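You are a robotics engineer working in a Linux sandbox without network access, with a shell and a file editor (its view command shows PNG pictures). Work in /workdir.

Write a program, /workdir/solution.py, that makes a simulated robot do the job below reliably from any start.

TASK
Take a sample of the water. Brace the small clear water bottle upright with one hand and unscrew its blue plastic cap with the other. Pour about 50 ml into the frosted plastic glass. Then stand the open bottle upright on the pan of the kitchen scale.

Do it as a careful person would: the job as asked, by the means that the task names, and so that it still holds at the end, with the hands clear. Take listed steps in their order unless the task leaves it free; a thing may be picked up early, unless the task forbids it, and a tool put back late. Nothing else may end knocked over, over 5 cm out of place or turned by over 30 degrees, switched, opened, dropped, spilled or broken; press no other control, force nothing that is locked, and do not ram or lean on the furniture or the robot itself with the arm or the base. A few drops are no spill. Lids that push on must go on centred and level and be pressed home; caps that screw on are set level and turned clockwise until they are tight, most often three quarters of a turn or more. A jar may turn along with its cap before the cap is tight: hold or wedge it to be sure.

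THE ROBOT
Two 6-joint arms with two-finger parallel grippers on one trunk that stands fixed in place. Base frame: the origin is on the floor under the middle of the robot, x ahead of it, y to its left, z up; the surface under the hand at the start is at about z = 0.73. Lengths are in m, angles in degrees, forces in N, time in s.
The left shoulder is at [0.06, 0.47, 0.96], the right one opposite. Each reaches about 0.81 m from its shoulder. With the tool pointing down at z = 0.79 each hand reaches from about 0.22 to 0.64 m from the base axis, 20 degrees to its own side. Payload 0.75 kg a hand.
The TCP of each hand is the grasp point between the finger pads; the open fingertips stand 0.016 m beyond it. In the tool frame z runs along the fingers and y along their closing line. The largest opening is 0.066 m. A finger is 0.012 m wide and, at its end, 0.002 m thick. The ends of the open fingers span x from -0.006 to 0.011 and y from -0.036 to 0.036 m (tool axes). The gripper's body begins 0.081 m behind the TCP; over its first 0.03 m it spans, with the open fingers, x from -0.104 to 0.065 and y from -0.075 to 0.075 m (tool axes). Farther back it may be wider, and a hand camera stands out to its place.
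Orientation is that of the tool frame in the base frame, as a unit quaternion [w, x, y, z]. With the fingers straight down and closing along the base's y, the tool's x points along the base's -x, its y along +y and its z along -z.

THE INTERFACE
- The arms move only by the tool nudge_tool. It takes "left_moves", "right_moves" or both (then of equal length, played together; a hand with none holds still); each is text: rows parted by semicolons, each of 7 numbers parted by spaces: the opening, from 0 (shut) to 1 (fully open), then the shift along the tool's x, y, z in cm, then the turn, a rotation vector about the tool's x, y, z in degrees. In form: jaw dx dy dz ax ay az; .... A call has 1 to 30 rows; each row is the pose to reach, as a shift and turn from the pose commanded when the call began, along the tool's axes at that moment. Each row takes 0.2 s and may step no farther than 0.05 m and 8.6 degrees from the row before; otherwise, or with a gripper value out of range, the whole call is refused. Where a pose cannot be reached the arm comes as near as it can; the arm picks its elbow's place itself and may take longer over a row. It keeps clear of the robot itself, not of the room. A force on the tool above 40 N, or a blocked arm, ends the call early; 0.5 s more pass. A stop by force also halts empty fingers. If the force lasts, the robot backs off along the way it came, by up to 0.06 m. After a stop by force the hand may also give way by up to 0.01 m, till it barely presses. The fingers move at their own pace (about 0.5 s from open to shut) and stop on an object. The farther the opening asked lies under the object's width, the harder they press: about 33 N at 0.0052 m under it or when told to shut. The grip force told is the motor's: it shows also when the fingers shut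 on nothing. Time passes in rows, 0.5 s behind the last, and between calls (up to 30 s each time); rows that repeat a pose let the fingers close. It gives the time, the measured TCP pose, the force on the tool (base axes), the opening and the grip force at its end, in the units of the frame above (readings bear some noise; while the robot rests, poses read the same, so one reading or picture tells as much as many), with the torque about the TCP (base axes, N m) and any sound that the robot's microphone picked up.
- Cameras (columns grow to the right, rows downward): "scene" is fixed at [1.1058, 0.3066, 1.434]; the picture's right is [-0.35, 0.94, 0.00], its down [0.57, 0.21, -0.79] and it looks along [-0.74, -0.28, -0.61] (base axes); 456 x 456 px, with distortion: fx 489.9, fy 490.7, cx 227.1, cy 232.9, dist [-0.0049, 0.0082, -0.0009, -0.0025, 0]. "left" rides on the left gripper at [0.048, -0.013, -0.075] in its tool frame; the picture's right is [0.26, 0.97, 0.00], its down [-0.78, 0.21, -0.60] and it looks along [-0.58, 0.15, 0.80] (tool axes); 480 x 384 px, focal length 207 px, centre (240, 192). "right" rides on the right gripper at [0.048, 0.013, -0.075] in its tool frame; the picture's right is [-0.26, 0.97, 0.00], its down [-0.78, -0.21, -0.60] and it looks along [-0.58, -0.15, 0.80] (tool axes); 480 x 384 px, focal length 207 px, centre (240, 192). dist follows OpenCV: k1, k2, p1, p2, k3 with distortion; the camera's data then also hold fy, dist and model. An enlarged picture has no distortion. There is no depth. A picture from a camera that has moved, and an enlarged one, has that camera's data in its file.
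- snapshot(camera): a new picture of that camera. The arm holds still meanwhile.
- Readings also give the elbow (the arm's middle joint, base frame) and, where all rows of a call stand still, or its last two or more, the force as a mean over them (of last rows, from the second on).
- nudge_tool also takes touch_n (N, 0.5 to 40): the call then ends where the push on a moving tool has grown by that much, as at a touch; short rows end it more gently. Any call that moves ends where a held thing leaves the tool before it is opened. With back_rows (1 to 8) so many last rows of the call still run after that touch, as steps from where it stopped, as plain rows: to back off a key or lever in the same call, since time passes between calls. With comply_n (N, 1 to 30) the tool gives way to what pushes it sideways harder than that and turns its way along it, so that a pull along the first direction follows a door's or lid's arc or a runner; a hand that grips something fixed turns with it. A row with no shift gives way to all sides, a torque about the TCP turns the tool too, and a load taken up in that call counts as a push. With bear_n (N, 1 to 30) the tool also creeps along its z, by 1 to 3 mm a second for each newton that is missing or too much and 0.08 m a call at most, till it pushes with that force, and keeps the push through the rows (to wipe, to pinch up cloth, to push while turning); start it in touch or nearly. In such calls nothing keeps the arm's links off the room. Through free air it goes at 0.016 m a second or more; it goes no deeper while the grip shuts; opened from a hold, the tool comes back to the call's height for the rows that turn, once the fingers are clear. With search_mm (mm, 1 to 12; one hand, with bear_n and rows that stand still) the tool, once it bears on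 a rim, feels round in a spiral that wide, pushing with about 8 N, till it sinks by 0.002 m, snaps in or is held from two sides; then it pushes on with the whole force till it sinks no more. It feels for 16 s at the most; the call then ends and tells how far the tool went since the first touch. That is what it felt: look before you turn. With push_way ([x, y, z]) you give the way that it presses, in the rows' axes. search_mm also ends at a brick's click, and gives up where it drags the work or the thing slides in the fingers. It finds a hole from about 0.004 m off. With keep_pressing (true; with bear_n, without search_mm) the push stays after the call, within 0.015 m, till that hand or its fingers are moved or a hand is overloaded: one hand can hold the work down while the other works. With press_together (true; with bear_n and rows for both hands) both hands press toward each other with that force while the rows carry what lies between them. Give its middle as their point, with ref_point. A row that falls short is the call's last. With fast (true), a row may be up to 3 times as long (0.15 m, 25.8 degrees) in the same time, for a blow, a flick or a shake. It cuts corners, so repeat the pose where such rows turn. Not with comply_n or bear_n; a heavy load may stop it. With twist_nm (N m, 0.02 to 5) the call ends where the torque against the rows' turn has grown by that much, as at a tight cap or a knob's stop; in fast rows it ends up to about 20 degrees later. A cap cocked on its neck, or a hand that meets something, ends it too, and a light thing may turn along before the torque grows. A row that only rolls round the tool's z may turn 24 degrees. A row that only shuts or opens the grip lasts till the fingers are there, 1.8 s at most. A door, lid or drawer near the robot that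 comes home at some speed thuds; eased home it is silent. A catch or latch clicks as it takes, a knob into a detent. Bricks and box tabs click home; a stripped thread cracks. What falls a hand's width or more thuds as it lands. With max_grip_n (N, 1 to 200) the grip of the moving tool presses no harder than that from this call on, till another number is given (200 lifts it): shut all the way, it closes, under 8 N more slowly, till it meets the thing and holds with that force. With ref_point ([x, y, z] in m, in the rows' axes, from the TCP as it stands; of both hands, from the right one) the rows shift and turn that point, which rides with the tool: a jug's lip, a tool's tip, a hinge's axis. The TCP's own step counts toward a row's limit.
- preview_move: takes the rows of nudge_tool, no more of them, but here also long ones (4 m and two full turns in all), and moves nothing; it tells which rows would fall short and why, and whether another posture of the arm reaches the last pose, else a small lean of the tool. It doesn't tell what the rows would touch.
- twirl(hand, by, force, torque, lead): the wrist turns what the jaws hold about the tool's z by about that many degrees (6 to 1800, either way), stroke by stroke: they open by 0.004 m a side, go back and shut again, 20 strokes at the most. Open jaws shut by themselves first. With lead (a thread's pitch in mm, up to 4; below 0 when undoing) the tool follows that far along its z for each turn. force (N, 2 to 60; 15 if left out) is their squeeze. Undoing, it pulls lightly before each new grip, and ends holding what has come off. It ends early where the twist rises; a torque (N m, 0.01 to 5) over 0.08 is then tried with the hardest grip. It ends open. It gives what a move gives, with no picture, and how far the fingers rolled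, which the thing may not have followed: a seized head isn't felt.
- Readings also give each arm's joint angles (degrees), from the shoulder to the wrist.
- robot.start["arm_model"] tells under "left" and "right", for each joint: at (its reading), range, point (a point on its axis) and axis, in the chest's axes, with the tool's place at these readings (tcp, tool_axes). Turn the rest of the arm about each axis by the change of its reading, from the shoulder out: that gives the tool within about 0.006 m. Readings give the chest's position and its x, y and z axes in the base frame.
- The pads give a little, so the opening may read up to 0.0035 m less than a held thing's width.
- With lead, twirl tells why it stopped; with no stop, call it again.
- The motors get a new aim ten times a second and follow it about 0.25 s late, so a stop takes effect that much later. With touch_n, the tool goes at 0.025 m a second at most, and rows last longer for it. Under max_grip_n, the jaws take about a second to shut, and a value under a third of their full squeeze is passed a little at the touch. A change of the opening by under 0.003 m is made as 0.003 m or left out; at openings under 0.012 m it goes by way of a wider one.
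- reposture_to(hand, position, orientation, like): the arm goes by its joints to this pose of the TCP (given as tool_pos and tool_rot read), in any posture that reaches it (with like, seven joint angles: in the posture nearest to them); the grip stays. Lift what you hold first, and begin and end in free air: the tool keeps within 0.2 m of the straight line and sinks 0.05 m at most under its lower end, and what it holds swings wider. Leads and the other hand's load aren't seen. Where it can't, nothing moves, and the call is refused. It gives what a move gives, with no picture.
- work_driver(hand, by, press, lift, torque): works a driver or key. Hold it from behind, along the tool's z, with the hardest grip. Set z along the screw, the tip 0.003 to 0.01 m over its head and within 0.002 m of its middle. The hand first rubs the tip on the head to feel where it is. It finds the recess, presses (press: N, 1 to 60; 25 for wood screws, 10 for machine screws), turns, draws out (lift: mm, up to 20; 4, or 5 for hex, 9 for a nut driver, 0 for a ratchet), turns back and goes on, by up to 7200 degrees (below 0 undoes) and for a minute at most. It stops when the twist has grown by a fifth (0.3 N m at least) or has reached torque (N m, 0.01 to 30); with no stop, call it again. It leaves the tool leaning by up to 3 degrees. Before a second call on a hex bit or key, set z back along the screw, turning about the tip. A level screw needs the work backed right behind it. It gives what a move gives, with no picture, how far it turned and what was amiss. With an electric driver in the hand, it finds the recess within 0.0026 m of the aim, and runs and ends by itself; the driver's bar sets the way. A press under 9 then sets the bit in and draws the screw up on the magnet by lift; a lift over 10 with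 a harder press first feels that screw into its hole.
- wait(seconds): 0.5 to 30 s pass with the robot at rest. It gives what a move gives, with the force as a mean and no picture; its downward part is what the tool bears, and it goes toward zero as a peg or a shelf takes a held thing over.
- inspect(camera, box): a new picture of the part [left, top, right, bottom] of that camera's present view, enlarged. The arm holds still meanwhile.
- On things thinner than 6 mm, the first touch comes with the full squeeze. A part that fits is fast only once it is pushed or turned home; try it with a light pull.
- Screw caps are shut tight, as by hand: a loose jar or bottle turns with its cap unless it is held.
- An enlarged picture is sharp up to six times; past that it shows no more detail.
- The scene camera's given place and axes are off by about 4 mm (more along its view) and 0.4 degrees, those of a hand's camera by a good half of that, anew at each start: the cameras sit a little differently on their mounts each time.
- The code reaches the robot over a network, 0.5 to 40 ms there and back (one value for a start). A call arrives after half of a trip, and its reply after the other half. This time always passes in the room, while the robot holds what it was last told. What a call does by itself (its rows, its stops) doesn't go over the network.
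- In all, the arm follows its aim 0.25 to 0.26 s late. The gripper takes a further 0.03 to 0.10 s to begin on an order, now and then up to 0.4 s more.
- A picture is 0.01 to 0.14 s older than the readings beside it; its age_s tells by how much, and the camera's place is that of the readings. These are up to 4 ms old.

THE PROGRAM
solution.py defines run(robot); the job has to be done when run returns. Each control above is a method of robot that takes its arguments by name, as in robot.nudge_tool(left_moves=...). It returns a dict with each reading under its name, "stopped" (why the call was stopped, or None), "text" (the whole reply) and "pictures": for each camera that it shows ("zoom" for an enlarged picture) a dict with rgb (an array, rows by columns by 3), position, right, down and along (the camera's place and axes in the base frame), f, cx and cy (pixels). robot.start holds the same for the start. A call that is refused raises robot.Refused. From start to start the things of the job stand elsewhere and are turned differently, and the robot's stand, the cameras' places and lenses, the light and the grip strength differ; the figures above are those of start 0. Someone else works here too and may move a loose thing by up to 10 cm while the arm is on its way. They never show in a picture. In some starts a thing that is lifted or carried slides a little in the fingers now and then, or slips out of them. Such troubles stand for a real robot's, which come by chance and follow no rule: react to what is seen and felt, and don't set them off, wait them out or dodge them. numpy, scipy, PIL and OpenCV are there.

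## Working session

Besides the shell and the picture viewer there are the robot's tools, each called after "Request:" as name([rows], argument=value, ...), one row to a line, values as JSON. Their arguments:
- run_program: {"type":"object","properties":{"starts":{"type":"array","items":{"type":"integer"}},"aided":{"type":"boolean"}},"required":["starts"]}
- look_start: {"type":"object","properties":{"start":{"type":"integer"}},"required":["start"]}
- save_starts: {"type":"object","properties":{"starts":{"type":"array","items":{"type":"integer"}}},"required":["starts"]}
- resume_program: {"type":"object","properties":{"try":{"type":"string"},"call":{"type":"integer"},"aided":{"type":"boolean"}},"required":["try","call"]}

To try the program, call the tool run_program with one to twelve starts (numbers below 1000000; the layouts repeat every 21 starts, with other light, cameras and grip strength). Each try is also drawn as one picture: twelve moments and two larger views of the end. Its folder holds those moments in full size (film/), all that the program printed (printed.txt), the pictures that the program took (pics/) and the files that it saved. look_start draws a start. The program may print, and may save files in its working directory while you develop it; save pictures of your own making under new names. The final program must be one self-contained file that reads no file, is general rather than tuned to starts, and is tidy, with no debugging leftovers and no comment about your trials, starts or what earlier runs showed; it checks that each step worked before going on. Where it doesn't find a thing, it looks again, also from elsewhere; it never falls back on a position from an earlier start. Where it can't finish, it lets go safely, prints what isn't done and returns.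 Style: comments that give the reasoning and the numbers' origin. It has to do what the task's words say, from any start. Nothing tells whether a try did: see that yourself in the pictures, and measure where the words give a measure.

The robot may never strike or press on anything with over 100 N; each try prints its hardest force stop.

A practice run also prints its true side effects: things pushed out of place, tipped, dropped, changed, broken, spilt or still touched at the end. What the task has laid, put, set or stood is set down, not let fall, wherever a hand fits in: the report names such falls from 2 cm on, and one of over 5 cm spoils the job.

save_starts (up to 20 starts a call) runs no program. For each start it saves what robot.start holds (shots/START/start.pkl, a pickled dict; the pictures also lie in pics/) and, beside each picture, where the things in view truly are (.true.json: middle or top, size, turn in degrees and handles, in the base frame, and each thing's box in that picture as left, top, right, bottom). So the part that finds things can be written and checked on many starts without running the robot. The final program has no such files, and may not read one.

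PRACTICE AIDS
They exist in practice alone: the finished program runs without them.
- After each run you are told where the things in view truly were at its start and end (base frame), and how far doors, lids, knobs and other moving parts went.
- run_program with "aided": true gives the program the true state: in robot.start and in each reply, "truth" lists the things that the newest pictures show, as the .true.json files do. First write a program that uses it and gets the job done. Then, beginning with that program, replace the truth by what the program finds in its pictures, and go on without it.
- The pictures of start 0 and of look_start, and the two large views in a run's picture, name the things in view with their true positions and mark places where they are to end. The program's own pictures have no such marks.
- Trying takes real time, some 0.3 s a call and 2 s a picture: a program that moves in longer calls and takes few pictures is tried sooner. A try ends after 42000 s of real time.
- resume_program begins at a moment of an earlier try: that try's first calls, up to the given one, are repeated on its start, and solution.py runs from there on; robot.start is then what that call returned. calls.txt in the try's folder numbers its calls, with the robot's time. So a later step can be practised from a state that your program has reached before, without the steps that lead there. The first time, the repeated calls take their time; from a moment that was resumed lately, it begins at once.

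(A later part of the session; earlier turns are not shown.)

```bash
cd /workdir; cat src/b_see.py src/c_arm.py
```

```text
# ---------------------------------------------------------------------------------- seeing

DARK = np.log(50)  # in log green: the robot is darker than this, the table is lighter even in shade


class View:
    """A picture as a pinhole camera sees it, with that camera's place and axes."""

    def __init__(self, picture, camera=None):
        self.camera, self.joints, self.age = camera, None, picture.get("age_s", 0.0)
        self.rgb, self.f = np.asarray(picture["rgb"]), picture["f"]
        self.centre = np.array([picture["cx"], picture["cy"]])
        if picture.get("dist") is not None:
            cx, cy = self.centre
            lens = np.array([[self.f, 0, cx], [0, picture["fy"], cy], [0, 0, 1]])
            ideal = np.array([[self.f, 0, cx], [0, self.f, cy], [0, 0, 1]])
            self.rgb = cv2.undistort(self.rgb, lens, np.array(picture["dist"]), None, ideal)
        self.size = np.array(self.rgb.shape[1::-1])
        # As the robot reports them; Calibration.correct puts the true ones beside them.
        self.read_position = self.position = np.array(picture["position"], float)
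        self.read_axes = self.axes = np.column_stack([picture[k] for k in ("right", "down", "along")])

    def depth(self, points):
        return (points - self.position) @ self.axes[:, 2]

    def project(self, points):
        local = (points - self.position) @ self.axes
        return self.centre + self.f * local[..., :2] / np.maximum(local[..., 2:], 1e-4)

    def ray(self, pixel):
        """The line of sight through a pixel, scaled to a depth of 1."""
        return self.axes @ np.append((pixel - self.centre) / self.f, 1.0)

    def shows(self, points):
        pixels = self.project(points)
        return np.all((pixels > 1) & (pixels < self.size - 1), axis=-1)

    def logs(self, blur=0.7):
        """Log colour, in which shade and exposure only add a constant."""
        return np.log(cv2.GaussianBlur(self.rgb.astype(np.float32), (0, 0), blur) + 6)


def sample(image, pixels):
    """The image at a 2-D array of pixel positions; a pixel's middle lies at a half."""
    return cv2.remap(image, np.float32(pixels - 0.5), None, cv2.INTER_LINEAR,
                     borderMode=cv2.BORDER_REPLICATE)


def peaks(score, count, apart):
    """Indices of the highest separate maxima of a map."""
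    highest = cv2.dilate(score, np.ones((apart, apart), np.uint8))
    found = np.argwhere((score >= highest) & (score > 0))
    return found[np.argsort(-score[tuple(found.T)])[:count]]


def cylinder_outline(sight, radius, height):
    """The outline of an upright cylinder that is seen along sight, as offsets from its middle.

    The underside is left out, because the bottle hides it.
    """
    spread = np.degrees(np.arccos(min(1.0, radius / max(np.hypot(*sight[:2]), 1e-6))))  # of the visible wall
    back = 360 - spread if -sight[2] > height / 2 else -spread  # round the far rim if the top shows
    near, top = np.linspace(-spread, spread, 40), np.linspace(spread, back, 80)
    angles = np.radians(azimuth_of(-sight) + np.append(near, top))
    return np.column_stack([radius * np.cos(angles), radius * np.sin(angles),
                            np.repeat([-height / 2, height / 2], [len(near), len(top)])])


def fit_outline(view, image, outline, point, response, floor):
    """Shift a known closed outline in space till it lies on the picture's edges.

    response turns colour profiles across the outline into edge strengths. The outline's apparent
    size gives its distance. Returns its place and the share of it that was found.
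    """
    closed = np.vstack([outline, outline[:1]])
    run = np.append(0, np.cumsum(np.linalg.norm(np.diff(view.project(point + closed), axis=0), axis=1)))
    outline = np.column_stack([np.interp(np.linspace(0, run[-1], 48, endpoint=False), run, c) for c in closed.T])
    for reach in (0.35, 0.2, 0.12):  # in half widths of the outline, as the fit closes in
        pixels = view.project(point + outline)
        radius = np.ptp(pixels, axis=0).max() / 2
        if not 3 < radius < view.size.max():
            return point, 0.0
        normals = unit(np.roll(pixels, 1, axis=0) - np.roll(pixels, -1, axis=0)) @ [[0, 1], [-1, 0]]
        normals *= np.sign(np.sum(normals * (pixels - pixels.mean(axis=0))))  # outward
        step = max(0.35, radius / 80)
        count = int(max(reach * radius, 2.0) / step)
        width = int(round(max(0.07 * radius, 1.4) / step))  # of a blurred edge, in steps
        offsets = np.arange(-count - width, count + width + 1) * step
        profiles = sample(image, pixels[:, None] + normals[:, None] * offsets[:, None])
        strength = response(profiles[:, :-2 * width], profiles[:, width:-width], profiles[:, 2 * width:])
        strength = cv2.GaussianBlur(strength, (0, 1), width / 2)
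        found = (strength.max(axis=1) > floor) & view.shows(point + outline)
        if found.sum() < 12:
            return point, 0.0
        edges = np.sum(pixels * normals, axis=1) + offsets[width + strength.argmax(axis=1)]
        slack = max(0.5, 0.025 * radius)

        def misses(place):
            return (np.sum(view.project(place + outline) * normals, axis=1) - edges)[found]

        point = least_squares(misses, point, x_scale=1e-3, loss="cauchy", f_scale=slack, max_nfev=15).x
    return point, np.sum(np.abs(misses(point)) < 1.5 * slack) / len(outline)


def cap_colour(view):
    """How much each pixel is of the cap's sky blue, from 0 to 0.7.

    In log colour the cap has 0.55 to 1.1 more blue than red, and green lies about two thirds of
    the way up to blue. The label is paler; other blue things have far less green. Where bright
    light clips the blue, the green stands in for it.
    """
    red, green, blue = np.moveaxis(view.logs(), 2, 0)
    depth = np.maximum(blue - red, (green - red) / 0.64 * (blue > np.log(230)))
    return np.clip(depth - 2.5 * np.abs(green - red - 0.64 * depth), 0, 0.7) * (blue > np.log(70))


def guess_cap(view, middle, half):
    """Rough places of cap-sized patches of the cap's colour, the bluest first."""
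    colour = cap_colour(view)
    for floor in (0.5, 0.35, 0.24):
        mask = cv2.morphologyEx(np.uint8(colour > floor), cv2.MORPH_OPEN, np.ones((3, 3), np.uint8))
        _, _, stats, centres = cv2.connectedComponentsWithStats(mask)
        for index in 1 + np.argsort(-stats[1:, cv2.CC_STAT_AREA])[:12]:
            area, ray = stats[index, cv2.CC_STAT_AREA], view.ray(centres[index] + 0.5)
            # The cap shows about 7 cm2, which tells a patch's distance roughly. From high above,
            # or from below, where the bottle hides half of it, its level tells that better.
            sight = ray * view.f * np.sqrt(7e-4 / area)
            drop = LEVEL["cap"] - view.position[2]
            if area > 20 and abs(sight[2] - drop) < 0.03 + 0.5 * abs(drop):
                yield view.position + (sight if -0.3 < drop < 0.08 else sight * drop / sight[2])


def fit_cap(view, guess):
    def edge(inner, _, outer):
        """A change of colour, weighted by how much it leads out of the cap's blue."""
        change = np.minimum(np.linalg.norm(inner[..., :3] - outer[..., :3], axis=-1), 1.2)
        return change * np.minimum(inner[..., 3] / 0.25, 1) * (1 - np.minimum(outer[..., 3] / 0.35, 0.75))

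    image = np.dstack([view.logs(), np.float32(cap_colour(view))])
    return fit_outline(view, image, cylinder_outline(guess - view.position, CAP_RADIUS, CAP_HEIGHT), guess, edge, 0.04)


def fit_label(view, guess):
    def edge(inner, _, outer):
        return np.minimum(np.linalg.norm(inner - outer, axis=-1), 0.8)

    outline = cylinder_outline(guess - view.position, LABEL_RADIUS, LABEL_HEIGHT)
    return fit_outline(view, view.logs(), outline, guess, edge, 0.08)


def guess_glass(view, middle, half):
    """Rough places of thin bright rings of the rim's size, the clearest first.

    The rim is the one part of the frosted glass that shows in any light, and best in blue, where
    the yellow wood behind it is darkest.
    """
    cell = 0.0015
    grid = level_grid(middle, half + 0.04, LEVEL["glass"], cell)
    pixels_per_m = view.f / max(view.depth(grid[len(grid) // 2, grid.shape[1] // 2]), 0.15)
    width = 2 * int(max(1.0, 0.003 * pixels_per_m)) + 1  # about 6 mm, three times the rim's
    ridges = cv2.morphologyEx(view.logs(max(0.6, 0.0004 * pixels_per_m))[..., 2],
                              cv2.MORPH_TOPHAT, np.ones((width, width), np.uint8))
    plan = sample(np.minimum(ridges, 0.12), view.project(grid)) * view.shows(grid)
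    x, y = np.mgrid[-28:29, -28:29] * cell
    score = np.zeros(plan.shape, np.float32)
    for radius in GLASS_RIM_RADIUS * np.array([0.92, 1.0, 1.08]):  # a hand's height may be off
        off = np.hypot(x, y) - radius
        on, beside = np.exp(-(off / 0.0016) ** 2), np.exp(-((np.abs(off) - 0.006) / 0.002) ** 2)
        score = np.maximum(score, cv2.filter2D(plan, -1, on / on.sum() - beside / beside.sum()))
    return [grid[tuple(index)] for index in peaks(score, 6, 15)]


def fit_glass(view, guess):
    def ridge(inner, on, outer):
        """Brighter than both sides, or on a glare at least brighter than the darker one."""
        return np.minimum(on - 0.7 * np.maximum(inner, outer) - 0.3 * np.minimum(inner, outer), 0.3)

    logs = view.logs()
    rim, share = fit_outline(view, logs[..., 2], ring(GLASS_RIM_RADIUS, count=96), guess, ridge, 0.02)
    # The frosted wall is light from any side, unlike dark things whose glints happen to form a ring.
    inside = sample(logs[..., 1], view.project(rim + ring(0.7 * GLASS_RIM_RADIUS))[None])
    return rim, share * (np.median(inside) > DARK)


def table_colours(view, grid):
    """For points of a level plane: log colour, warmth (wood 1, grey 0) and whether they show."""
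    logs = sample(view.logs(), view.project(grid))
    warmth = logs[..., 0] - logs[..., 2]
    seen = view.shows(grid) & (logs[..., 1] > DARK)
    wood = seen & (warmth > 0.3)
    return logs, warmth / (np.median(warmth[wood]) if wood.any() else 0.7), seen


def match_scale(view, middle, half=0.04):
    """The pan's middle and a score: a grey oblong amid wood, with display and button at one end.

    The steel mirrors the room and looks anything from slate to white, so only its lack of colour
    counts. The display has 0.06 more log green than the steel, unless glare washes it out; the
    button is black in any light.
    """
    cell = 0.004
    grid = level_grid(middle, half + 0.14, LEVEL["scale"], cell)
    logs, warmth, seen = table_colours(view, grid)
    grey = np.float32(np.clip(3.5 * (0.45 - warmth), -1, 1) * seen)
    green = np.float32(np.clip(logs @ [-0.5, 1, -0.5], -0.06, 0.12) * (grey > 0.5))
    dark = cv2.morphologyEx(logs[..., 1], cv2.MORPH_BLACKHAT, np.ones((7, 7), np.uint8))
    dark = np.float32(np.minimum(dark, 0.5) * view.shows(grid))
    x, y = np.mgrid[-40:41, -40:41] * cell

    def contrast(image, on, off):
        return cv2.filter2D(image, -1, on / on.sum() - off / off.sum())

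    best = (middle, 0.0)
    for yaw in range(0, 360, 6):
        way = heading(yaw)  # from the display toward the pan
        along, across = x * way[0] + y * way[1], x * way[1] - y * way[0]
        outside = np.maximum(np.abs(along) - SCALE_LENGTH / 2, np.abs(across) - SCALE_WIDTH / 2)
        # Display (60 x 24 mm) and button (18 mm, 55 mm to its side) lie 87 mm from the middle.
        display = (np.abs(along + 0.087) < 0.012) & (np.abs(across) < 0.03)
        button = np.hypot(along + 0.087, across - 0.055) < 0.009
        steel = (outside < -0.005) & (along > -0.065) & (along < -0.03)
        outline = contrast(grey, (outside < 0) & (outside > -0.025), (outside > 0.004) & (outside < 0.025))
        marks = contrast(green, display, steel) / 0.07 + contrast(dark, button, steel) / 0.7
        score = outline / 2 * np.clip(0.3 + marks, 0, 1)
        index = np.unravel_index(np.argmax(score), score.shape)
        if score[index] > best[1]:
            best = (grid[index] + PAN_SHIFT * way, score[index])
    return best


def guess_scale(view, middle, half):
    pan, score = match_scale(view, middle, half)
    return [pan] if score > 0.2 else []


GUESS = {"cap": guess_cap, "glass": guess_glass, "scale": guess_scale}
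FIT = {"cap": fit_cap, "glass": fit_glass, "scale": match_scale}


def find(view, thing, middle, half):
    """Where a close view shows the thing, within half of middle on the table; or None."""
    best, best_score = None, 0.5  # at least half of the outline has to show
    for guess in GUESS[thing](view, middle, half):
        point, score = FIT[thing](view, guess)
        # A look-alike of another size comes out at the wrong height. Allowed are 25 mm for a hand
        # that is not yet calibrated and 6% for the apparent size.
        slack = 0.06 * np.abs(point - view.position)
        if score > best_score and np.all(np.abs(point - np.append(middle[:2], LEVEL[thing]))
                                         < slack + [half, half, 0.025]):
            best, best_score = point, score
    return best


# ---------------------------------------------------------------------------------- the arms

JOINTS = [0, 1, 3, 4, 5, 6]  # the third of the seven joints told is a dummy
WRIST_PITCH = 4

# Friction holds a joint till its command is this far ahead (half the width of its dead band).
# These are the low ends of what the readings show, since too much would overshoot.
DEAD_BAND = np.radians([0.1, 0.9, 0.35, 0.15, 0.2, 0.15])
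SAG = np.radians([0.0, -1.2, 0.0, 0.0, 0.0, 0.0])  # the middle of that band under the arm's weight
SAG_RANGE = np.radians([[-1.5, -4.6, -2.5, -1.5, -1.5, -1.5], [1.5, 0.0, 1.0, 1.5, 1.5, 1.5]])  # from empty to loaded
STILL = np.radians(0.12)  # a joint that is to move less than this keeps its side of the band


class Interrupted(Unfinished):
    """A step was cut short and may be begun again."""


class Overloaded(Interrupted):
    """A move was stopped by the force reading."""


class Unreachable(Interrupted):
    """A move cannot be made from here."""


class Arm:
    """One arm, commanded in true poses: the readings' errors and the joints' lag are made up for."""

    def __init__(self, bench, side):
        self.bench, self.side = bench, side
        start = bench.robot.start
        model, chest = start["arm_model"][side], np.array(start["chest position"])
        self.zero, self.limits = np.radians(model["at"])[JOINTS], np.radians(model["range"])[JOINTS]
        self.pivots, self.spins = np.array(model["point"])[JOINTS] + chest, unit(np.array(model["axis"])[JOINTS])
        self.tcp = np.array(model["tcp"]) + chest
        self.tool = Rotation.from_matrix(np.transpose(model["tool_axes"])).as_matrix()
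        self.shoulder = self.pivots[1]
        self.error = np.zeros(len(ARM_SPREAD))  # kept up to date by Calibration
        self.read(start)
        self.aim, self.sag, self.way = self.joints, SAG.copy(), np.zeros(6)
        self.commanded, self.opening = None, 1.0
        view, (place, axes) = View(start["pictures"][side]), self.chain(self.joints)[:2]
        self.eye, self.eye_axes = (view.position - place) @ axes, axes.T @ view.axes

    def read(self, reply):
        """Take in the readings. The joints are told to 0.1 degree only; the pose refines them."""
        w, x, y, z = reply[self.side + "_tool_rot"]
        self.joints = self.inverse(np.array(reply[self.side + "_tool_pos"]),
                                   Rotation.from_quat([x, y, z, w]).as_matrix(),
                                   np.radians(reply[self.side + "_joint angles"])[JOINTS])[0]
        self.gap, self.force = reply[self.side + "_finger_gap"], reply[self.side + "_contact_force"]

    def chain(self, joints, error=None):
        """The tool's place and axes, and each joint's axis and pivot: as read, or with an error."""
        turn, shift = np.eye(3), np.zeros(3)
        if error is not None:
            joints, turn = joints + error[:6], rotation([error[6], error[7], 0])
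            shift = self.shoulder - turn @ self.shoulder + error[8:11]
        spins, pivots = np.empty((6, 3)), np.empty((6, 3))
        for i in range(6):
            spins[i], pivots[i] = turn @ self.spins[i], turn @ self.pivots[i] + shift
            turn = turn @ rotation(self.spins[i] * (joints[i] - self.zero[i]))
            shift = pivots[i] - turn @ self.pivots[i]
        return turn @ self.tcp + shift, turn @ self.tool, spins, pivots

    def inverse(self, place, axes, joints, error=None):
        """Joints for a pose by damped least squares, and what is left over (a radian as 0.2 m)."""
        for _ in range(40):
            at, turned, spins, pivots = self.chain(joints, error)
            miss = np.append(place - at, 0.2 * cv2.Rodrigues(axes @ turned.T)[0])
            if np.linalg.norm(miss) < 3e-5:
                break
            jacobian = np.vstack([np.cross(spins, at - pivots).T, 0.2 * spins.T])
            step = jacobian.T @ np.linalg.solve(jacobian @ jacobian.T + 2e-5 * np.eye(6), miss)
            joints = np.clip(joints + step * min(1.0, 0.4 / np.abs(step).max()), *self.limits.T)
        return joints, np.linalg.norm(miss)

    def pose(self, joints=None):
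        """The tool's true place and axes, now or at given joints."""
        return self.chain(self.joints if joints is None else joints, self.error)[:2]

    def bearing(self, point):
        return azimuth_of(point - self.shoulder)

    def posture(self, point, wrist_pitch, roll=0.0):
        """Rough joints for reaching toward a point, to start a search from."""
        return np.radians([self.bearing(point) * np.sign(self.spins[0, 2]), 25, 95, 0, wrist_pitch,
                           roll * np.sign(self.spins[5] @ self.tool[:, 2])])

    def from_above(self, place, pitch=90.0, roll=0.0, spare=0.0):
        """Joints that point the tool down and outward at a place, the wrist rolled left; or None."""
        path = self.solve([(place, tool_axes(self.bearing(place), pitch))], self.posture(place, 60), spare)
        if path is None:
            return None
        _, axes, spins, _ = self.chain(path[0])
        return np.append(path[0][:5], np.radians(roll) * -np.sign(spins[5] @ axes[:, 2]))

    def solve(self, poses, seed=None, spare=0.0):
        """Joints for a row of true poses, or None unless all can be followed in one posture.

        The robot drops rows where the wrist or the elbow is nearly straight, so both keep 12
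        degrees from that; spare adds to the margins when a plan has to allow for corrections.
        """
        joints, path = self.aim if seed is None else seed, []
        bent = np.sign(joints[WRIST_PITCH])
        for place, axes in poses:
            joints, miss = self.inverse(place, axes, joints, self.error)
            room = np.degrees(np.minimum(joints - self.limits[:, 0], self.limits[:, 1] - joints))
            if (miss > 5e-4 or room.min() < 3 + spare / 2 or room[2] < 12 + spare
                    or np.degrees(joints[WRIST_PITCH]) * bent < 12 + spare):
                return None
            path.append(joints)
        return path

    def play(self, path, free=True):
        """Go through these joint angles, and take a move through free air up again if force stops it."""
        for _ in range(2 if free else 0):
            try:
                return self.steer(path, free)
            except Overloaded:
                reached = np.argmin(np.abs(path - self.joints).max(axis=1))
                path = stairs([self.joints] + path[reached + 1:-1:3] + path[-1:])
        return self.steer(path, free)

    def steer(self, path, free):
        """Go through these joint angles, one to a row, with the command ahead by each joint's lag.

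        Only a move in free air tells of that lag; what one in touch misses by is left alone.
        """
        if self.commanded is None:
            self.swing(self.joints)
        began, steady, steps, pose = self.joints, self.joints if free else self.aim, [], self.commanded
        for joints in path:
            moving = np.abs(joints - steady) > STILL
            self.way = np.where(moving, np.sign(joints - steady), self.way)
            steady = np.where(moving, joints, steady)
            # Crossing the dead band lengthens a row, which may step 0.05 m and 8.6 degrees at most.
            steps += between(pose, self.chain(joints + self.sag + self.way * DEAD_BAND)[:2], 0.048, 8.3)
            pose = steps[-1]
        self.aim = path[-1]
        for first in range(0, len(steps), 30):
            self.send(steps[first:first + 30])
        # What a joint has missed by shows its sag, if it has moved or is yet to start moving.
        miss = self.aim - self.joints
        telling = (miss * self.way > 0) | ((self.joints - began) * self.way > STILL)
        self.sag = np.clip(self.sag + 0.8 * miss * telling * free, *SAG_RANGE)

    def send(self, poses, **options):
        origin, frame = self.commanded
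        rows = [[self.opening, *(100 * (place - origin) @ frame), *np.degrees(rotation_vector(frame.T @ axes))]
                for place, axes in poses]
        text = "; ".join(" ".join(f"{value:.3f}" for value in row) for row in rows)
        reply = self.bench.call("nudge_tool", **{self.side + "_moves": text}, **options)
        self.commanded = poses[-1]
        # Under load and at full reach the tool trails by up to 7 cm; more means that rows were dropped.
        astray = np.linalg.norm(self.chain(self.joints)[0] - poses[-1][0]) > 0.1
        self.check(reply["stopped"] or ("it fell short" if astray else None))

    def check(self, stopped):
        if stopped:
            self.commanded, self.aim = None, self.joints
            raise (Overloaded if "force" in stopped else Interrupted)(f"the {self.side} arm stopped: {stopped}")

    def swing(self, joints):
        """Go by the joints, through a straight wrist if need be; this also resets the command."""
        place, axes = self.chain(joints + self.sag)[:2]
        x, y, z, w = Rotation.from_matrix(axes).as_quat().tolist()
        reply = self.bench.call("reposture_to", hand=self.side, position=place.tolist(), orientation=[w, x, y, z],
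                                like=np.insert(np.degrees(joints), 2, 0.0).tolist())
        self.check(reply["stopped"])
        self.commanded, self.aim, self.way = (place, axes), joints, np.zeros(6)

    def follow(self, poses, hold=1, free=True):
        path = self.solve(poses)
        if path is None:
            raise Unreachable(f"the {self.side} arm cannot reach {np.round(poses[-1][0], 2)}")
        self.play(path + path[-1:] * hold, free)

    def move(self, place, axes=None, step=0.025, turn=6.0, free=True):
        """Go straight to a true pose, by at most step and turn in each row of 0.2 s."""
        start = self.pose(self.aim)
        self.follow(between(start, (place, start[1] if axes is None else axes), step, turn), free=free)

    def shift(self, offset, step=0.025, free=True):
        self.move(self.pose(self.aim)[0] + offset, step=step, free=free)

    def glide(self, joints):
        """Go by the joints without changing posture, which takes the tool round the shoulder."""
        count = int(np.degrees(np.abs(joints - self.aim) * [2.2, 2.2, 1.6, 1, 1, 1]).max() / 7) + 1
        self.play(list(np.linspace(self.aim, joints, count + 1)[1:]) + [joints])

    def off_aim(self):
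        return self.pose()[0] - self.pose(self.aim)[0]

    def settle(self, within=0.0012):
        """Repeat the aim till the joints have come to it."""
        for _ in range(6):
            if np.linalg.norm(self.off_aim()) < within and np.abs(self.joints - self.aim).max() < 0.012:
                return
            self.play([self.aim] * 2)

    def sink(self):
        """Press on while friction holds the tool well above its aim; going down, that reads as 12 N at most."""
        for _ in range(4):
            if self.off_aim()[2] > 0.012 and self.force[2] < 12:
                self.play([self.aim] * 2)

    def fingers(self, opening, rows, **options):
        """Move the fingers with the arm's command left as it is."""
        if self.commanded is None:
            self.swing(self.joints)
        self.opening = opening
        self.send([self.commanded] * rows, **options)

    def grip(self, force):
        self.fingers(0.0, 8, max_grip_n=force)  # that takes 1 s under a force limit, and may begin 0.5 s late

    def release(self):
        self.fingers(1.0, 5)


def stairs(path):
    """The same way in steps on which shoulder and elbow first both raise the tool, then both lower it.

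    Near full stretch their friction alone can read as the 40 N that stop a move, if they turn
    against each other. Turning the same way, it reads as half of that.
    """
    steps = []
    for start, end in zip(path, path[1:]):
        top = (start + end) / 2
        top[1:3] = np.minimum(start, end)[1:3] - np.radians(0.8)  # across the elbow's dead band
        steps += [top, top, end, end]
    return steps


def between(start, end, step, turn):
    """Poses along the straight way from one pose to another, the last one included."""
    shift, spin = end[0] - start[0], rotation_vector(end[1] @ start[1].T)
    count = int(max(np.linalg.norm(shift) / step, np.degrees(np.linalg.norm(spin)) / turn)) + 1
    return [(start[0] + shift * k / count, rotation(spin * k / count) @ start[1]) for k in range(1, count + 1)]
```

```bash
cd /workdir; cat src/d_cal.py src/e_bench.py; cat dev/wrap.py dev/g.sh dev/build.sh dev/ed.py dev/util.py; ls runs | tail -20
```

```text
# ---------------------------------------------------------------------------------- calibration

# A hand lies up to 3 cm and 7 degrees from where it is read. That comes down to a few constants,
# whose usual sizes are: six joint zeros, the tilt (2) and shift (3) of the arm's foot, and the
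# shift (3) and turn (3) of its camera on the mount. The scene camera has only a shift and a turn.
ARM_SPREAD = np.array([*np.radians([1.3, 0.5, 0.8, 3.0, 1.8, 1.5, 0.3, 0.3]), 0.005, 0.005, 0.0015,
                       *[0.0023] * 3, *np.radians([0.25] * 3)])
SCENE_SPREAD = np.array([*[0.005] * 3, *np.radians([0.4] * 3)])
FINGERTIP = np.array([0.007, 0.0337, 0.016])  # the corner of an open finger that the camera sees


def sighting_weights(sight, across, along):
    """The matrix that turns a sighting's miss into standard deviations."""
    lengthwise = np.outer(unit(sight), unit(sight))
    return (np.eye(3) - lengthwise) / across + lengthwise / along


class Calibration:
    """Finds the errors of arms and cameras, and the things' places, from all sightings together.

    The unknowns are one vector: both arms' errors, the scene camera's, and a place for each
    spot at which a thing has stood.
    """

    def __init__(self, arms):
        self.arms = arms
        self.spread = np.concatenate([ARM_SPREAD, ARM_SPREAD, SCENE_SPREAD])
        self.prior, self.state = np.zeros(len(self.spread)), np.zeros(len(self.spread))
        self.covariance = np.diag(self.spread ** 2)
        size = len(ARM_SPREAD)
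        self.part = {"left": slice(0, size), "right": slice(size, 2 * size), "scene": slice(2 * size, len(self.spread))}
        self.spots, self.sightings = {}, []

    def where(self, thing):
        return self.state[self.spots[thing]].copy()

    def camera(self, name, joints, read_position):
        """The turn that corrects a camera's axes, its true place, and how that depends on the errors.

        The last is a function that gives, for a point fixed to the camera, its shift by each error.
        """
        error, eye3 = self.state[self.part[name]], np.eye(3)
        if name == "scene":
            eye = read_position + error[:3]
            return rotation(error[3:]), eye, lambda point: np.vstack([eye3, np.cross(eye3, point - eye)]).T
        arm = self.arms[name]
        read_place, read_axes = arm.chain(joints)[:2]
        place, axes, spins, pivots = arm.chain(joints, error)
        eye = place + axes @ ((read_position - read_place) @ read_axes + error[11:14])
        return axes @ rotation(error[14:]) @ read_axes.T, eye, lambda point: np.vstack([
            np.cross(spins, point - pivots), np.cross(eye3[:2], point - arm.shoulder), eye3,
            axes.T, np.cross(axes.T, point - eye)]).T

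    def correct(self, view):
        turn, view.position, _ = self.camera(view.camera, view.joints, view.read_position)
        view.axes = turn @ view.read_axes
        return view

    def weigh(self, sighting):
        """A sighting's miss in standard deviations, and its derivative by the unknowns."""
        name, joints, read_position, sight, spot, noise = sighting
        turn, eye, sensitivity = self.camera(name, joints, read_position)
        seen, jacobian = eye + turn @ sight, np.zeros((3, len(self.state)))
        jacobian[:, self.part[name]] = sensitivity(seen)
        if isinstance(spot, slice):
            target, jacobian[:, spot] = self.state[spot], -np.eye(3)
        else:  # a point of the hand itself, which tells of the camera's mount alone
            place, axes = self.arms[name].pose(joints)
            target, jacobian[:, self.part[name].start:self.part[name].stop - 6] = place + axes @ spot, 0.0
        weights = sighting_weights(turn @ sight, *noise)
        return weights @ (seen - target), weights @ jacobian

    def sighting(self, view, point, spot):
        """Bearings are good to about 0.2 degree, and distances, from apparent size, to 1.5%."""
        sight = view.read_axes @ ((point - view.position) @ view.axes)
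        distance = np.linalg.norm(sight)
        across = np.hypot(0.0003, (0.001 if view.camera == "scene" else 0.0035) * distance)
        return view.camera, view.joints, view.read_position, sight, spot, (across, np.hypot(0.002, 0.015 * distance))

    def new_spot(self, thing, point):
        """From here on the thing stands elsewhere; only its level is known, to 1.5 mm."""
        self.spots[thing] = slice(len(self.state), len(self.state) + 3)
        point = np.append(point[:2], LEVEL[thing])
        self.prior, self.state = np.append(self.prior, point), np.append(self.state, point)
        self.spread = np.append(self.spread, [0.1, 0.1, 0.0015])
        self.solve()

    def add(self, view, thing, point):
        """Take in a sighting. One that misses by five standard deviations means the thing has moved."""
        moved = thing not in self.spots
        if not moved:
            miss, jacobian = self.weigh(self.sighting(view, point, self.spots[thing]))
            moved = miss @ np.linalg.solve(np.eye(3) + jacobian @ self.covariance @ jacobian.T, miss) > 25
        if moved:
            self.new_spot(thing, point)
        self.sightings.append(self.sighting(view, point, self.spots[thing]))
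        self.solve()

    def add_fingertips(self, view):
        """Sight the open fingers' corners: the bottle leaves them only 2 mm on either side."""
        place, axes = self.arms[view.camera].pose(view.joints)
        _, patches = cv2.connectedComponents(cv2.morphologyEx(
            np.uint8(view.rgb.max(axis=2) < 85), cv2.MORPH_OPEN, np.ones((2, 2), np.uint8)))
        for side in ([1, 1, 1], [1, -1, 1]):
            corner, beyond, inside = (view.project(place + axes @ ((FINGERTIP + off) * side)) for off in (
                np.zeros(3), [0.001, -0.0005, 0.001], [-0.003, 0.005, -0.012]))
            finger = patches[int(inside[1]), int(inside[0])]
            pixels = np.argwhere(patches == finger)[:, ::-1] + 0.5
            pixels = pixels[np.abs(pixels - corner).max(axis=1) < 25]
            if finger and len(pixels):
                tip = pixels[np.argmax(pixels @ (beyond - corner))]
                if np.linalg.norm(tip - corner) < 14:  # three times what the mount is usually off
                    seen = view.position + view.ray(tip) * view.depth(place + axes @ (FINGERTIP * side))
                    self.sightings.append((*self.sighting(view, seen, FINGERTIP * side)[:5], (0.0005, 0.02)))
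        self.solve()

    def solve(self):
        """Gauss-Newton; after the first round, sightings that do not fit lose their weight."""
        for round_number in range(3):
            normal, pull = np.diag(self.spread ** -2.0), (self.prior - self.state) / self.spread ** 2
            for sighting in self.sightings:
                miss, jacobian = self.weigh(sighting)
                new = round_number == 0 and sighting is self.sightings[-1]
                weight = 1.0 if new else 1 / (1 + miss @ miss / 12)
                normal += weight * jacobian.T @ jacobian
                pull -= weight * jacobian.T @ miss
            self.covariance = np.linalg.inv(normal)
            self.state = self.state + self.covariance @ pull
            for name, arm in self.arms.items():
                arm.error = self.state[self.part[name]]

    def worth(self, arm, joints, things):
        """How much sightings of these things from this posture would tell, in nats."""
        place, axes = arm.chain(joints)[:2]
        turn, eye, _ = self.camera(arm.side, joints, place + axes @ arm.eye)
        rows = [np.zeros((0, len(self.state)))]
        for thing in things:
            sight = turn.T @ (self.where(thing) - eye)
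            noise = np.linalg.norm(sight) * np.array([0.0035, 0.015])
            rows.append(self.weigh((arm.side, joints, place + axes @ arm.eye, sight, self.spots[thing], noise))[1])
        jacobian = np.vstack(rows)
        return np.linalg.slogdet(np.eye(len(jacobian)) + jacobian @ self.covariance @ jacobian.T)[1] / 2


# ---------------------------------------------------------------------------------- looking round

SAFE_HEIGHT = TABLE + 0.30  # clears the bottle by 9 cm, which allows for an uncalibrated hand
OUTLINE_RADIUS = {"cap": CAP_RADIUS, "glass": GLASS_RIM_RADIUS, "scale": SCALE_LENGTH / 2}


class Lost(Unfinished):
    """No camera shows a thing."""


class Bench:
    """The robot, and what it knows of the table."""

    def __init__(self, robot):
        self.robot, self.clock = robot, robot.start["time_s"] - time.process_time()
        self.left, self.right = Arm(self, "left"), Arm(self, "right")
        self.arms = {"left": self.left, "right": self.right}
        self.calibration = Calibration(self.arms)
        self.where = self.calibration.where
        self.first = {name: self.view(name, picture) for name, picture in robot.start["pictures"].items()}
        self.overviews = list(self.first.values())

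    def call(self, control, **arguments):
        try:
            reply = getattr(self.robot, control)(**arguments)
        except self.robot.Refused as refusal:
            raise Interrupted(f"{control} was refused: {refusal}") from None
        self.clock += 0.02  # a middling trip over the network; pictures come without the time
        if "time_s" in reply:
            self.clock = reply["time_s"] - time.process_time()
            for arm in self.arms.values():
                arm.read(reply)
        return reply

    @property
    def now(self):
        """The room's time, which runs on while the program computes."""
        return self.clock + time.process_time()

    def pause(self, seconds):
        time.sleep(seconds)
        self.clock += seconds

    def view(self, camera, picture):
        view = View(picture, camera)
        if camera in self.arms:  # the arm may have crept since its last reading
            arm = self.arms[camera]
            axes = view.read_axes @ arm.eye_axes.T
            view.joints = arm.inverse(view.read_position - axes @ arm.eye, axes, arm.joints)[0]
        return self.calibration.correct(view)

    def outlook(self, camera, joints=None):
        """A camera's geometry, now or at given joints, without taking a picture."""
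        view = copy.copy(self.first[camera])
        if camera in self.arms:
            arm = self.arms[camera]
            view.joints = arm.joints if joints is None else joints
            place, axes = arm.chain(view.joints)[:2]
            view.read_position, view.read_axes = place + axes @ arm.eye, axes @ arm.eye_axes
        return self.calibration.correct(view)

    def snapshot(self, camera):
        return self.view(camera, self.call("snapshot", camera=camera)["pictures"][camera])

    def close_up(self, camera, point, half):
        """An enlarged picture that reaches half to each side of a point; None if that is out of view."""
        view = self.outlook(camera)
        if not view.shows(point):
            return None
        pixel, reach = view.project(point), max(half * view.f / view.depth(point), 24)
        box = np.clip([pixel - reach, pixel + reach], 0, view.size).astype(int).ravel().tolist()
        return self.view(camera, self.call("inspect", camera=camera, box=box)["pictures"]["zoom"])

    def in_sight(self, arm, joints, thing):
        """Whether the hand's camera would show the thing whole, past or between the open fingers."""
        points = self.where(thing) + ring(OUTLINE_RADIUS[thing] + 0.012, count=8)
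        place, axes = arm.pose(joints)
        rays = (points - place) @ axes - arm.eye
        at_tips = arm.eye + rays * (FINGERTIP[2] - arm.eye[2]) / np.maximum(rays[:, 2:], 1e-4)
        free = (np.abs(at_tips[:, 1]) < FINGERTIP[1] - 0.003) | (at_tips[:, 0] > FINGERTIP[0] + 0.006)
        return np.all(free & self.outlook(arm.side, joints).shows(points))

    def sight(self, camera, thing, near=None, half=0.05):
        """Look for a thing round a place, by default its last one, and take the sighting in."""
        near = self.where(thing) if near is None else near
        view = self.close_up(camera, near, OUTLINE_RADIUS[thing] + half + 0.01)
        point = None if view is None else find(view, thing, near, half)
        if point is not None:
            self.calibration.add(view, thing, point)
        return point is not None

    def search(self, camera, thing, view=None):
        """Look for a thing at its last place, then as far round that as two moves of 10 cm may take it."""
        known = thing in self.calibration.spots
        if known and self.sight(camera, thing):
            return True
        middle, half = (self.where(thing)[:2], np.full(2, 0.2)) if known else (REACH_MIDDLE, REACH_HALF)
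        tried = []
        for guess in GUESS[thing](view or self.snapshot(camera), middle, half):
            if len(tried) < 4 and np.all(np.abs(guess[:2] - middle) < half) and all(
                    gap_on_table(guess, other) > 0.03 for other in tried):
                if self.sight(camera, thing, guess):
                    return True
                tried.append(guess)
        return False

    def locate(self, thing, arms, view=None):
        """Find a thing with the scene camera, or else from above with these free hands."""
        if self.search("scene", thing, view):
            return
        for arm in arms:
            inward = arm.bearing(np.append(REACH_MIDDLE, 0))
            if thing in self.calibration.spots:
                inward = arm.bearing(self.where(thing))
            for swivel, reach, pitch in ((0, 0.45, 90), (0, 0.58, 65), (-22, 0.5, 75), (22, 0.5, 75)):
                place = np.append((arm.shoulder + reach * heading(inward + swivel))[:2], SAFE_HEIGHT + 0.04)
                joints = arm.from_above(place, pitch)
                if joints is not None and self.clear_of_other_hand(arm, place):
                    arm.glide(joints)
                    if self.search(arm.side, thing):
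                        self.park(arm)
                        return
            self.park(arm)
        raise Lost(f"the {thing} is nowhere to be seen")

    def clear_of_other_hand(self, arm, place):
        """A hand with its camera reaches 0.13 m from its axis."""
        other = self.left if arm is self.right else self.right
        return gap_on_table(place, other.pose()[0]) > 0.29

    def park(self, arm):
        """Raise a hand that points down and draw it in, where it hides least from the scene camera."""
        place, axes = arm.pose(arm.aim)
        raised = np.append(place[:2], SAFE_HEIGHT)
        if place[2] < SAFE_HEIGHT - 0.03 and arm.solve([(raised, axes)]):
            arm.move(raised)
        eye, outward = self.outlook("scene").position, np.sign(arm.shoulder[1])
        lines = [unit(self.where(thing) - eye) for thing in self.calibration.spots] or [unit(UP * TABLE - eye)]

        def openness(joints):
            place, _, _, pivots = arm.chain(joints)
            parts = np.array([place, (place + pivots[4]) / 2, pivots[4], pivots[3], pivots[2]]) - eye
            return min(0.17, min(np.linalg.norm(np.cross(parts, line), axis=1).min() for line in lines))

        places = [np.append((arm.shoulder + 0.3 * heading(outward * swivel))[:2], SAFE_HEIGHT + 0.02)
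                  for swivel in (-10, 15, 40, 65)]
        arm.glide(max((arm.from_above(place) for place in places), key=openness))

    def survey(self, arm, views):
        """Calibrate a hand by looking at cap and glass from the postures that tell the most."""
        cap, glass = arm.bearing(self.where("cap")), arm.bearing(self.where("glass"))
        choices = []
        for bearing, (reach, pitch) in itertools.product(
                np.linspace(min(cap, glass) - 10, max(cap, glass) + 10, 5),
                ((0.32, 90), (0.42, 90), (0.51, 90), (0.45, 65), (0.6, 65))):
            place = np.append((arm.shoulder + reach * heading(bearing))[:2], SAFE_HEIGHT)
            joints = arm.from_above(place, pitch, spare=5)
            if joints is not None and self.clear_of_other_hand(arm, place):
                choices += [np.append(joints[:5], np.radians(roll)) for roll in range(-135, 136, 45)]
        for _ in range(views + 3):
            seen = [[thing for thing in ("cap", "glass") if self.in_sight(arm, joints, thing)] for joints in choices]
            best = np.argmax([self.calibration.worth(arm, *choice) for choice in zip(choices, seen)])
            arm.glide(choices.pop(best))
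            self.overviews.append(self.snapshot(arm.side))
            self.calibration.add_fingertips(self.overviews[-1])
            found = False
            for thing in seen[best]:
                # The fixed camera first: a thing that someone has moved must not pass for an arm's error.
                self.sight("scene", thing, half=0.11)
                found |= self.sight(arm.side, thing, half=0.07)
            views -= found
            if views == 0:
                return self.park(arm)
        raise Unfinished(f"the {arm.side} camera does not show cap and glass well enough to guide the hand")


class FreeTable:
    """Where the table is bare: some picture shows wood there. Anything else counts as a thing."""

    CELL = 0.01

    def __init__(self, bench):
        self.glass = bench.where("glass")
        self.grid = level_grid(REACH_MIDDLE, REACH_HALF + 0.1, TABLE, self.CELL)
        bare = np.zeros(self.grid.shape[:2], bool)
        for view in bench.overviews:
            _, warmth, seen = table_colours(bench.calibration.correct(view), self.grid)
            near = np.linalg.norm(self.grid - view.position, axis=-1) < (2.0 if view.camera == "scene" else 0.65)
            bare |= seen & near & (warmth > 0.5) & (warmth < 1.45)  # yellow paint is twice as warm
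        # The bottle is going to leave its spot, and glass and scale are reckoned with by their shapes.
        bare |= (gap_on_table(self.grid, bench.where("cap")) < 0.06) | (gap_on_table(self.grid, self.glass) < 0.05)
        bare = cv2.morphologyEx(np.uint8(bare), cv2.MORPH_CLOSE, np.ones((2, 2), np.uint8))
        low = bare | (gap_on_table(self.grid, bench.where("scale")) < 0.165)
        self.to_any, self.to_tall = (cv2.distanceTransform(mask, cv2.DIST_L2, 5) * self.CELL for mask in (bare, low))

    def look_up(self, distances, points):
        cells = np.round((points[..., :2] - self.grid[0, 0, :2]) / self.CELL).astype(int)
        cells = np.clip(cells, 0, np.array(distances.shape) - 1)
        return distances[cells[..., 0], cells[..., 1]]

    def room(self, points):
        """How far it is from points on the table to the nearest thing."""
        return np.minimum(self.look_up(self.to_any, points), gap_on_table(points, self.glass) - GLASS_RIM_RADIUS)

    def clearance(self, points):
        """How near points in the air come to anything; things not known are taken as 5 cm high."""
        x, z = points[:, 0], points[:, 2]
        return min(np.min(z - LEVEL["scale"]),
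                   np.maximum(x - 0.19, z - 0.855).min(),  # the robot's own platform
                   np.maximum(gap_on_table(points, self.glass) - GLASS_RIM_RADIUS, z - LEVEL["glass"]).min(),
                   np.maximum(self.look_up(self.to_tall, points) - self.CELL, z - TABLE - 0.05).min())


def box_points(x, y, z):
    return np.array(list(itertools.product(*(np.linspace(low, high, int((high - low) / 0.03) + 2)
                                             for low, high in (x, y, z)))))


# Fingers, their rail, the camera, the bracket that stands out opposite, and the wrist, in tool axes.
HAND = np.vstack([box_points((-0.012, 0.012), (-0.05, 0.05), (-0.06, 0.016)),
                  box_points((-0.026, 0.026), (-0.075, 0.075), (-0.111, -0.06)),
                  box_points((0.026, 0.065), (-0.026, 0.026), (-0.1, -0.07)),
                  box_points((-0.104, -0.04), (-0.03, 0.03), (-0.135, -0.081)),
                  box_points((-0.035, 0.035), (-0.04, 0.04), (-0.24, -0.13))])



# ======================= development only =======================
import pickle, traceback, sys
np.set_printoptions(suppress=True,precision=4,linewidth=220)
DEV={'truth':{}, 'views':[], 'job':None}
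LOG=open('log.txt','w')
def log(*a): print(*a,file=LOG,flush=True)
def mm(v): return np.round(np.asarray(v)*1000,1)
_call=Bench.call
def call(self,control,**k):
    r=_call(self,control,**k); DEV['n']=DEV.get('n',0)+1; 
    if 'time_s' in r: DEV['last']=r
    for t in r.get('truth',[]) or []: DEV['truth'][t['name']]=dict(t,time=round(self.now,1))
    t=[l for l in r['text'].split('\n') if l and not l.startswith(('time_s','left_','right_','chest','left joints allow','right joints allow'))]
    if t and control not in('snapshot','inspect'): log('   TEXT',DEV['n'],t)
    return r
Bench.call=call
def true_of(thing):
    g=DEV['truth']
    try:
        if thing=='glass': return np.array(g['frosted plastic glass']['centre'])+[0,0,.0325]
        if thing=='scale': return np.array(g['kitchen scale pan']['top'])
        return np.array(g['still water bottle']['centre'])+[0,0,.092]
    except KeyError: return np.full(3,np.nan)
_sight=Bench.sight
def sight(self,camera,thing,near=None,half=0.05):
    n=len(self.calibration.state); r=_sight(self,camera,thing,near,half); c=self.calibration
    log(f"#{DEV['n']} t={self.now:.1f} sight {camera} {thing} {r}",*( ['NEW' if len(c.state)>n else '','miss',np.round(np.linalg.norm(c.weigh(c.sightings[-1])[0]),1),'err',mm(self.where(thing)-true_of(thing))] if r else []))
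    return r
Bench.sight=sight
def traced(cls,name,arm=False):
    f=getattr(cls,name)
    def g(self,*a,**k):
        b=self if isinstance(self,Bench) else self.bench
        if not arm: log(f"#{DEV.get('n')} t={b.now:.1f} >> {name}",*[getattr(x,'side',x) for x in a if not isinstance(x,(View,FreeTable))])
        try: r=f(self,*a,**k)
        except Unfinished as e: log('   RAISE',name,e); raise
        except Exception: log(traceback.format_exc()); raise
        if arm:
            log(f"#{DEV.get('n')} t={b.now:.1f}   {self.side[0]}.{name} at {mm(self.pose()[0]).round()} off {mm(self.off_aim())} dq {np.degrees(self.joints-self.aim).round(1)} sag {np.degrees(self.sag).round(1)} gap {self.gap} F {DEV['last'][self.side+'_contact_force']} q {np.degrees(self.joints).round()}")
        else:
            t=DEV['truth'].get('still water bottle',{})
            log(f"#{DEV.get('n')} t={b.now:.1f} << {name}",r,'bottle',t.get('centre'),t.get('yaw'),t.get('tilt'),'@',t.get('time'))
        return r
    setattr(cls,name,g)
for n in('move','settle','sink','grip','release','glide','swing'): traced(Arm,n,True)
for n in('survey','locate'): traced(Bench,n)
for n in('work_spot','take_cap','move_bottle','grip_bottle','close_on_bottle','unscrew','lay_cap_down','lift','put_back','set_down','plan_pour','pour','stand_on_scale','give_up'): traced(Job,n)
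_fl=fit_label
def fit_label(view,guess):
    r=_fl(view,guess); t=DEV['truth'].get('still water bottle',{}); log('LABEL',DEV['n'],mm(r[0]-guess),'in cam',mm((r[0]-guess)@view.axes),round(r[1],2)); DEV['views'].append(('label',view,guess,r)); return r
_play=Arm.play
def play(self,path,free=True):
    b=self.joints; s=self.sag.copy()
    try: _play(self,path,free)
    finally: DEV.setdefault('plays',[]).append((self.side,b,np.array(path),s,self.way.copy(),self.joints,free,self.gap))
Arm.play=play
_look=Hold.look
def look(self):
    v=_look(self); DEV['views'].append(('hold',v,self.middle,self.first_axis,DEV['truth'].get('still water bottle'))); return v
Hold.look=look
_upd=Hold.update; _meas=Hold.measure
def measure(self,view):
    DEV['m']=r=_meas(self,view); DEV['sunk']=self.band-self.band_in(view); return r
Hold.measure=measure
def update(self):
    DEV['m']=None; _upd(self); t=DEV['truth'].get('still water bottle'); m=DEV['m']
    p,R=self.bench.left.pose(); mid=p+R@(self.foot+.096*self.axis); a=R@self.axis
    log('HELD #',DEV['n'],'gap',self.bench.left.gap,'marks',len(self.marks),'band',mm(DEV['sunk']),'firm' if self.firm else 'SLIPPED','change',*([None] if m is None else [mm(m[:2]),np.degrees(m[2:]).round(1)]),*(['true-believed in tool',mm((np.array(t['centre'])-mid)@R),'tilt',t['tilt'],'believed',np.degrees(np.arccos(min(1,a[2]))).round(1)] if t else []))
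Hold.update=update
_cu=Bench.close_up
def close_up(self,camera,point,half):
    v=_cu(self,camera,point,half); DEV['zoom']=v; return v
Bench.close_up=close_up
_rd=Gauge.read; _ar=Gauge.at_rest; _gm=Gauge.measure
def gm(self):
    DEV['run']=r=_gm(self); return r
Gauge.measure=gm
def rd(self):
    r=_rd(self); j=DEV['job']; DEV['tilt']=np.degrees(np.arccos((j.left.pose()[1]@j.hold.axis)[2]))
    log('GAUGE #%d t=%.2f tilt %.1f V %.1f run %d fit %.1f flow %.1f'%(DEV['n'],self.bench.now,DEV['tilt'],self.volume,DEV['run'],*r)); DEV['read']=r; return r
Gauge.read=rd
def ar(self):
    r=_ar(self); log('REST',round(r,1),np.round(np.array(self.readings)[:,1],1),'after',np.round(DEV['read'],1),'lag %.2f'%((r-DEV['read'][0])/max(DEV['read'][1],.1)),'tilt %.1f'%DEV['tilt'])
    cv2.imwrite('rest.png',DEV['zoom'].rgb[...,::-1]); return r
Gauge.at_rest=ar
_ji=Job.__init__
def ji(self,robot): _ji(self,robot); DEV['job']=self
Job.__init__=ji
_run=run
def run(robot):
    for t in robot.start.get('truth',[]) or []: DEV['truth'][t['name']]=t
    try: _run(robot)
    finally:
        pickle.dump([(t,v.__dict__,*r) for t,v,*r in DEV['views']],open('views.pkl','wb')); pickle.dump(DEV.get('plays'),open('plays.pkl','wb'))
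#!/bin/bash
for d in "$@"; do echo == $d; grep -E "GAUGE|REST" $d/log.txt | awk '{ if($1=="GAUGE" && $7==0 && $9==0){last=$3" "$5; next} if(last!=""){printf "[dry %s] ",last; last=""} printf "%s | ", ($1=="GAUGE"? substr($3,5)" "$5" V"$7" r"$9" f"$11" q"$13 : $0)} END{print ""}'; done
#!/bin/bash
cd /workdir; cat src/[a-y]_*.py > dev/main.py; cat dev/main.py "$@" > solution.py
class F:
    def __init__(s,n): s.p='/workdir/src/'+n+'.py' if '/' not in n else n; s.s=open(s.p).read()
    def rep(s,a,b,n=1):
        assert s.s.count(a)==n,(a,s.s.count(a)); s.s=s.s.replace(a,b); open(s.p,'w').write(s.s); return s
    def cut(s,a,b,new):
        i=s.s.index(a); j=s.s.index(b,i+1) if b else len(s.s); s.s=s.s[:i]+new+s.s[j:]; open(s.p,'w').write(s.s); return s
import json,pickle,numpy as np,cv2
from PIL import Image
def load(path):
    path=path.replace('.png','')
    c=json.load(open(path+'.json'))
    for k in('position','right','down','along','dist'):
        if k in c:c[k]=np.array(c[k],float)
    c['rgb']=np.array(Image.open(path+'.png').convert('RGB'));return c
def start(s): return pickle.load(open(f'/workdir/shots/{s}/start.pkl','rb'))
def true(s,cam='scene'):
    g={}
    for c in('left','right','scene',cam):
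        g.update({t['name']:t for t in json.load(open(f'/workdir/shots/{s}/pics/000_{c}.true.json'))['things']})
    return g
def save(a,p): Image.fromarray(np.clip(a,0,255).astype(np.uint8)).save(p)
def grid(ims,cols,p,scale=1):
    ims=[np.dstack([i]*3) if i.ndim==2 else i for i in ims]
    h=max(i.shape[0] for i in ims);w=max(i.shape[1] for i in ims)
    G=np.zeros((h*((len(ims)+cols-1)//cols),w*cols,3),np.uint8)
    for k,i in enumerate(ims): G[k//cols*h:k//cols*h+i.shape[0],k%cols*w:k%cols*w+i.shape[1]]=np.clip(i,0,255)
    if scale!=1: G=cv2.resize(G,None,fx=scale,fy=scale,interpolation=cv2.INTER_AREA if scale<1 else cv2.INTER_CUBIC)
    save(G,p)
017_start0
017_start1
017_start7
017_start8
018_start1
019_start7
020_start1
020_start12
020_start26
020_start7
021_start0
021_start1
021_start26
021_start7
022_start1
022_start2
022_start26
022_start7
023_start2
023_start3
```

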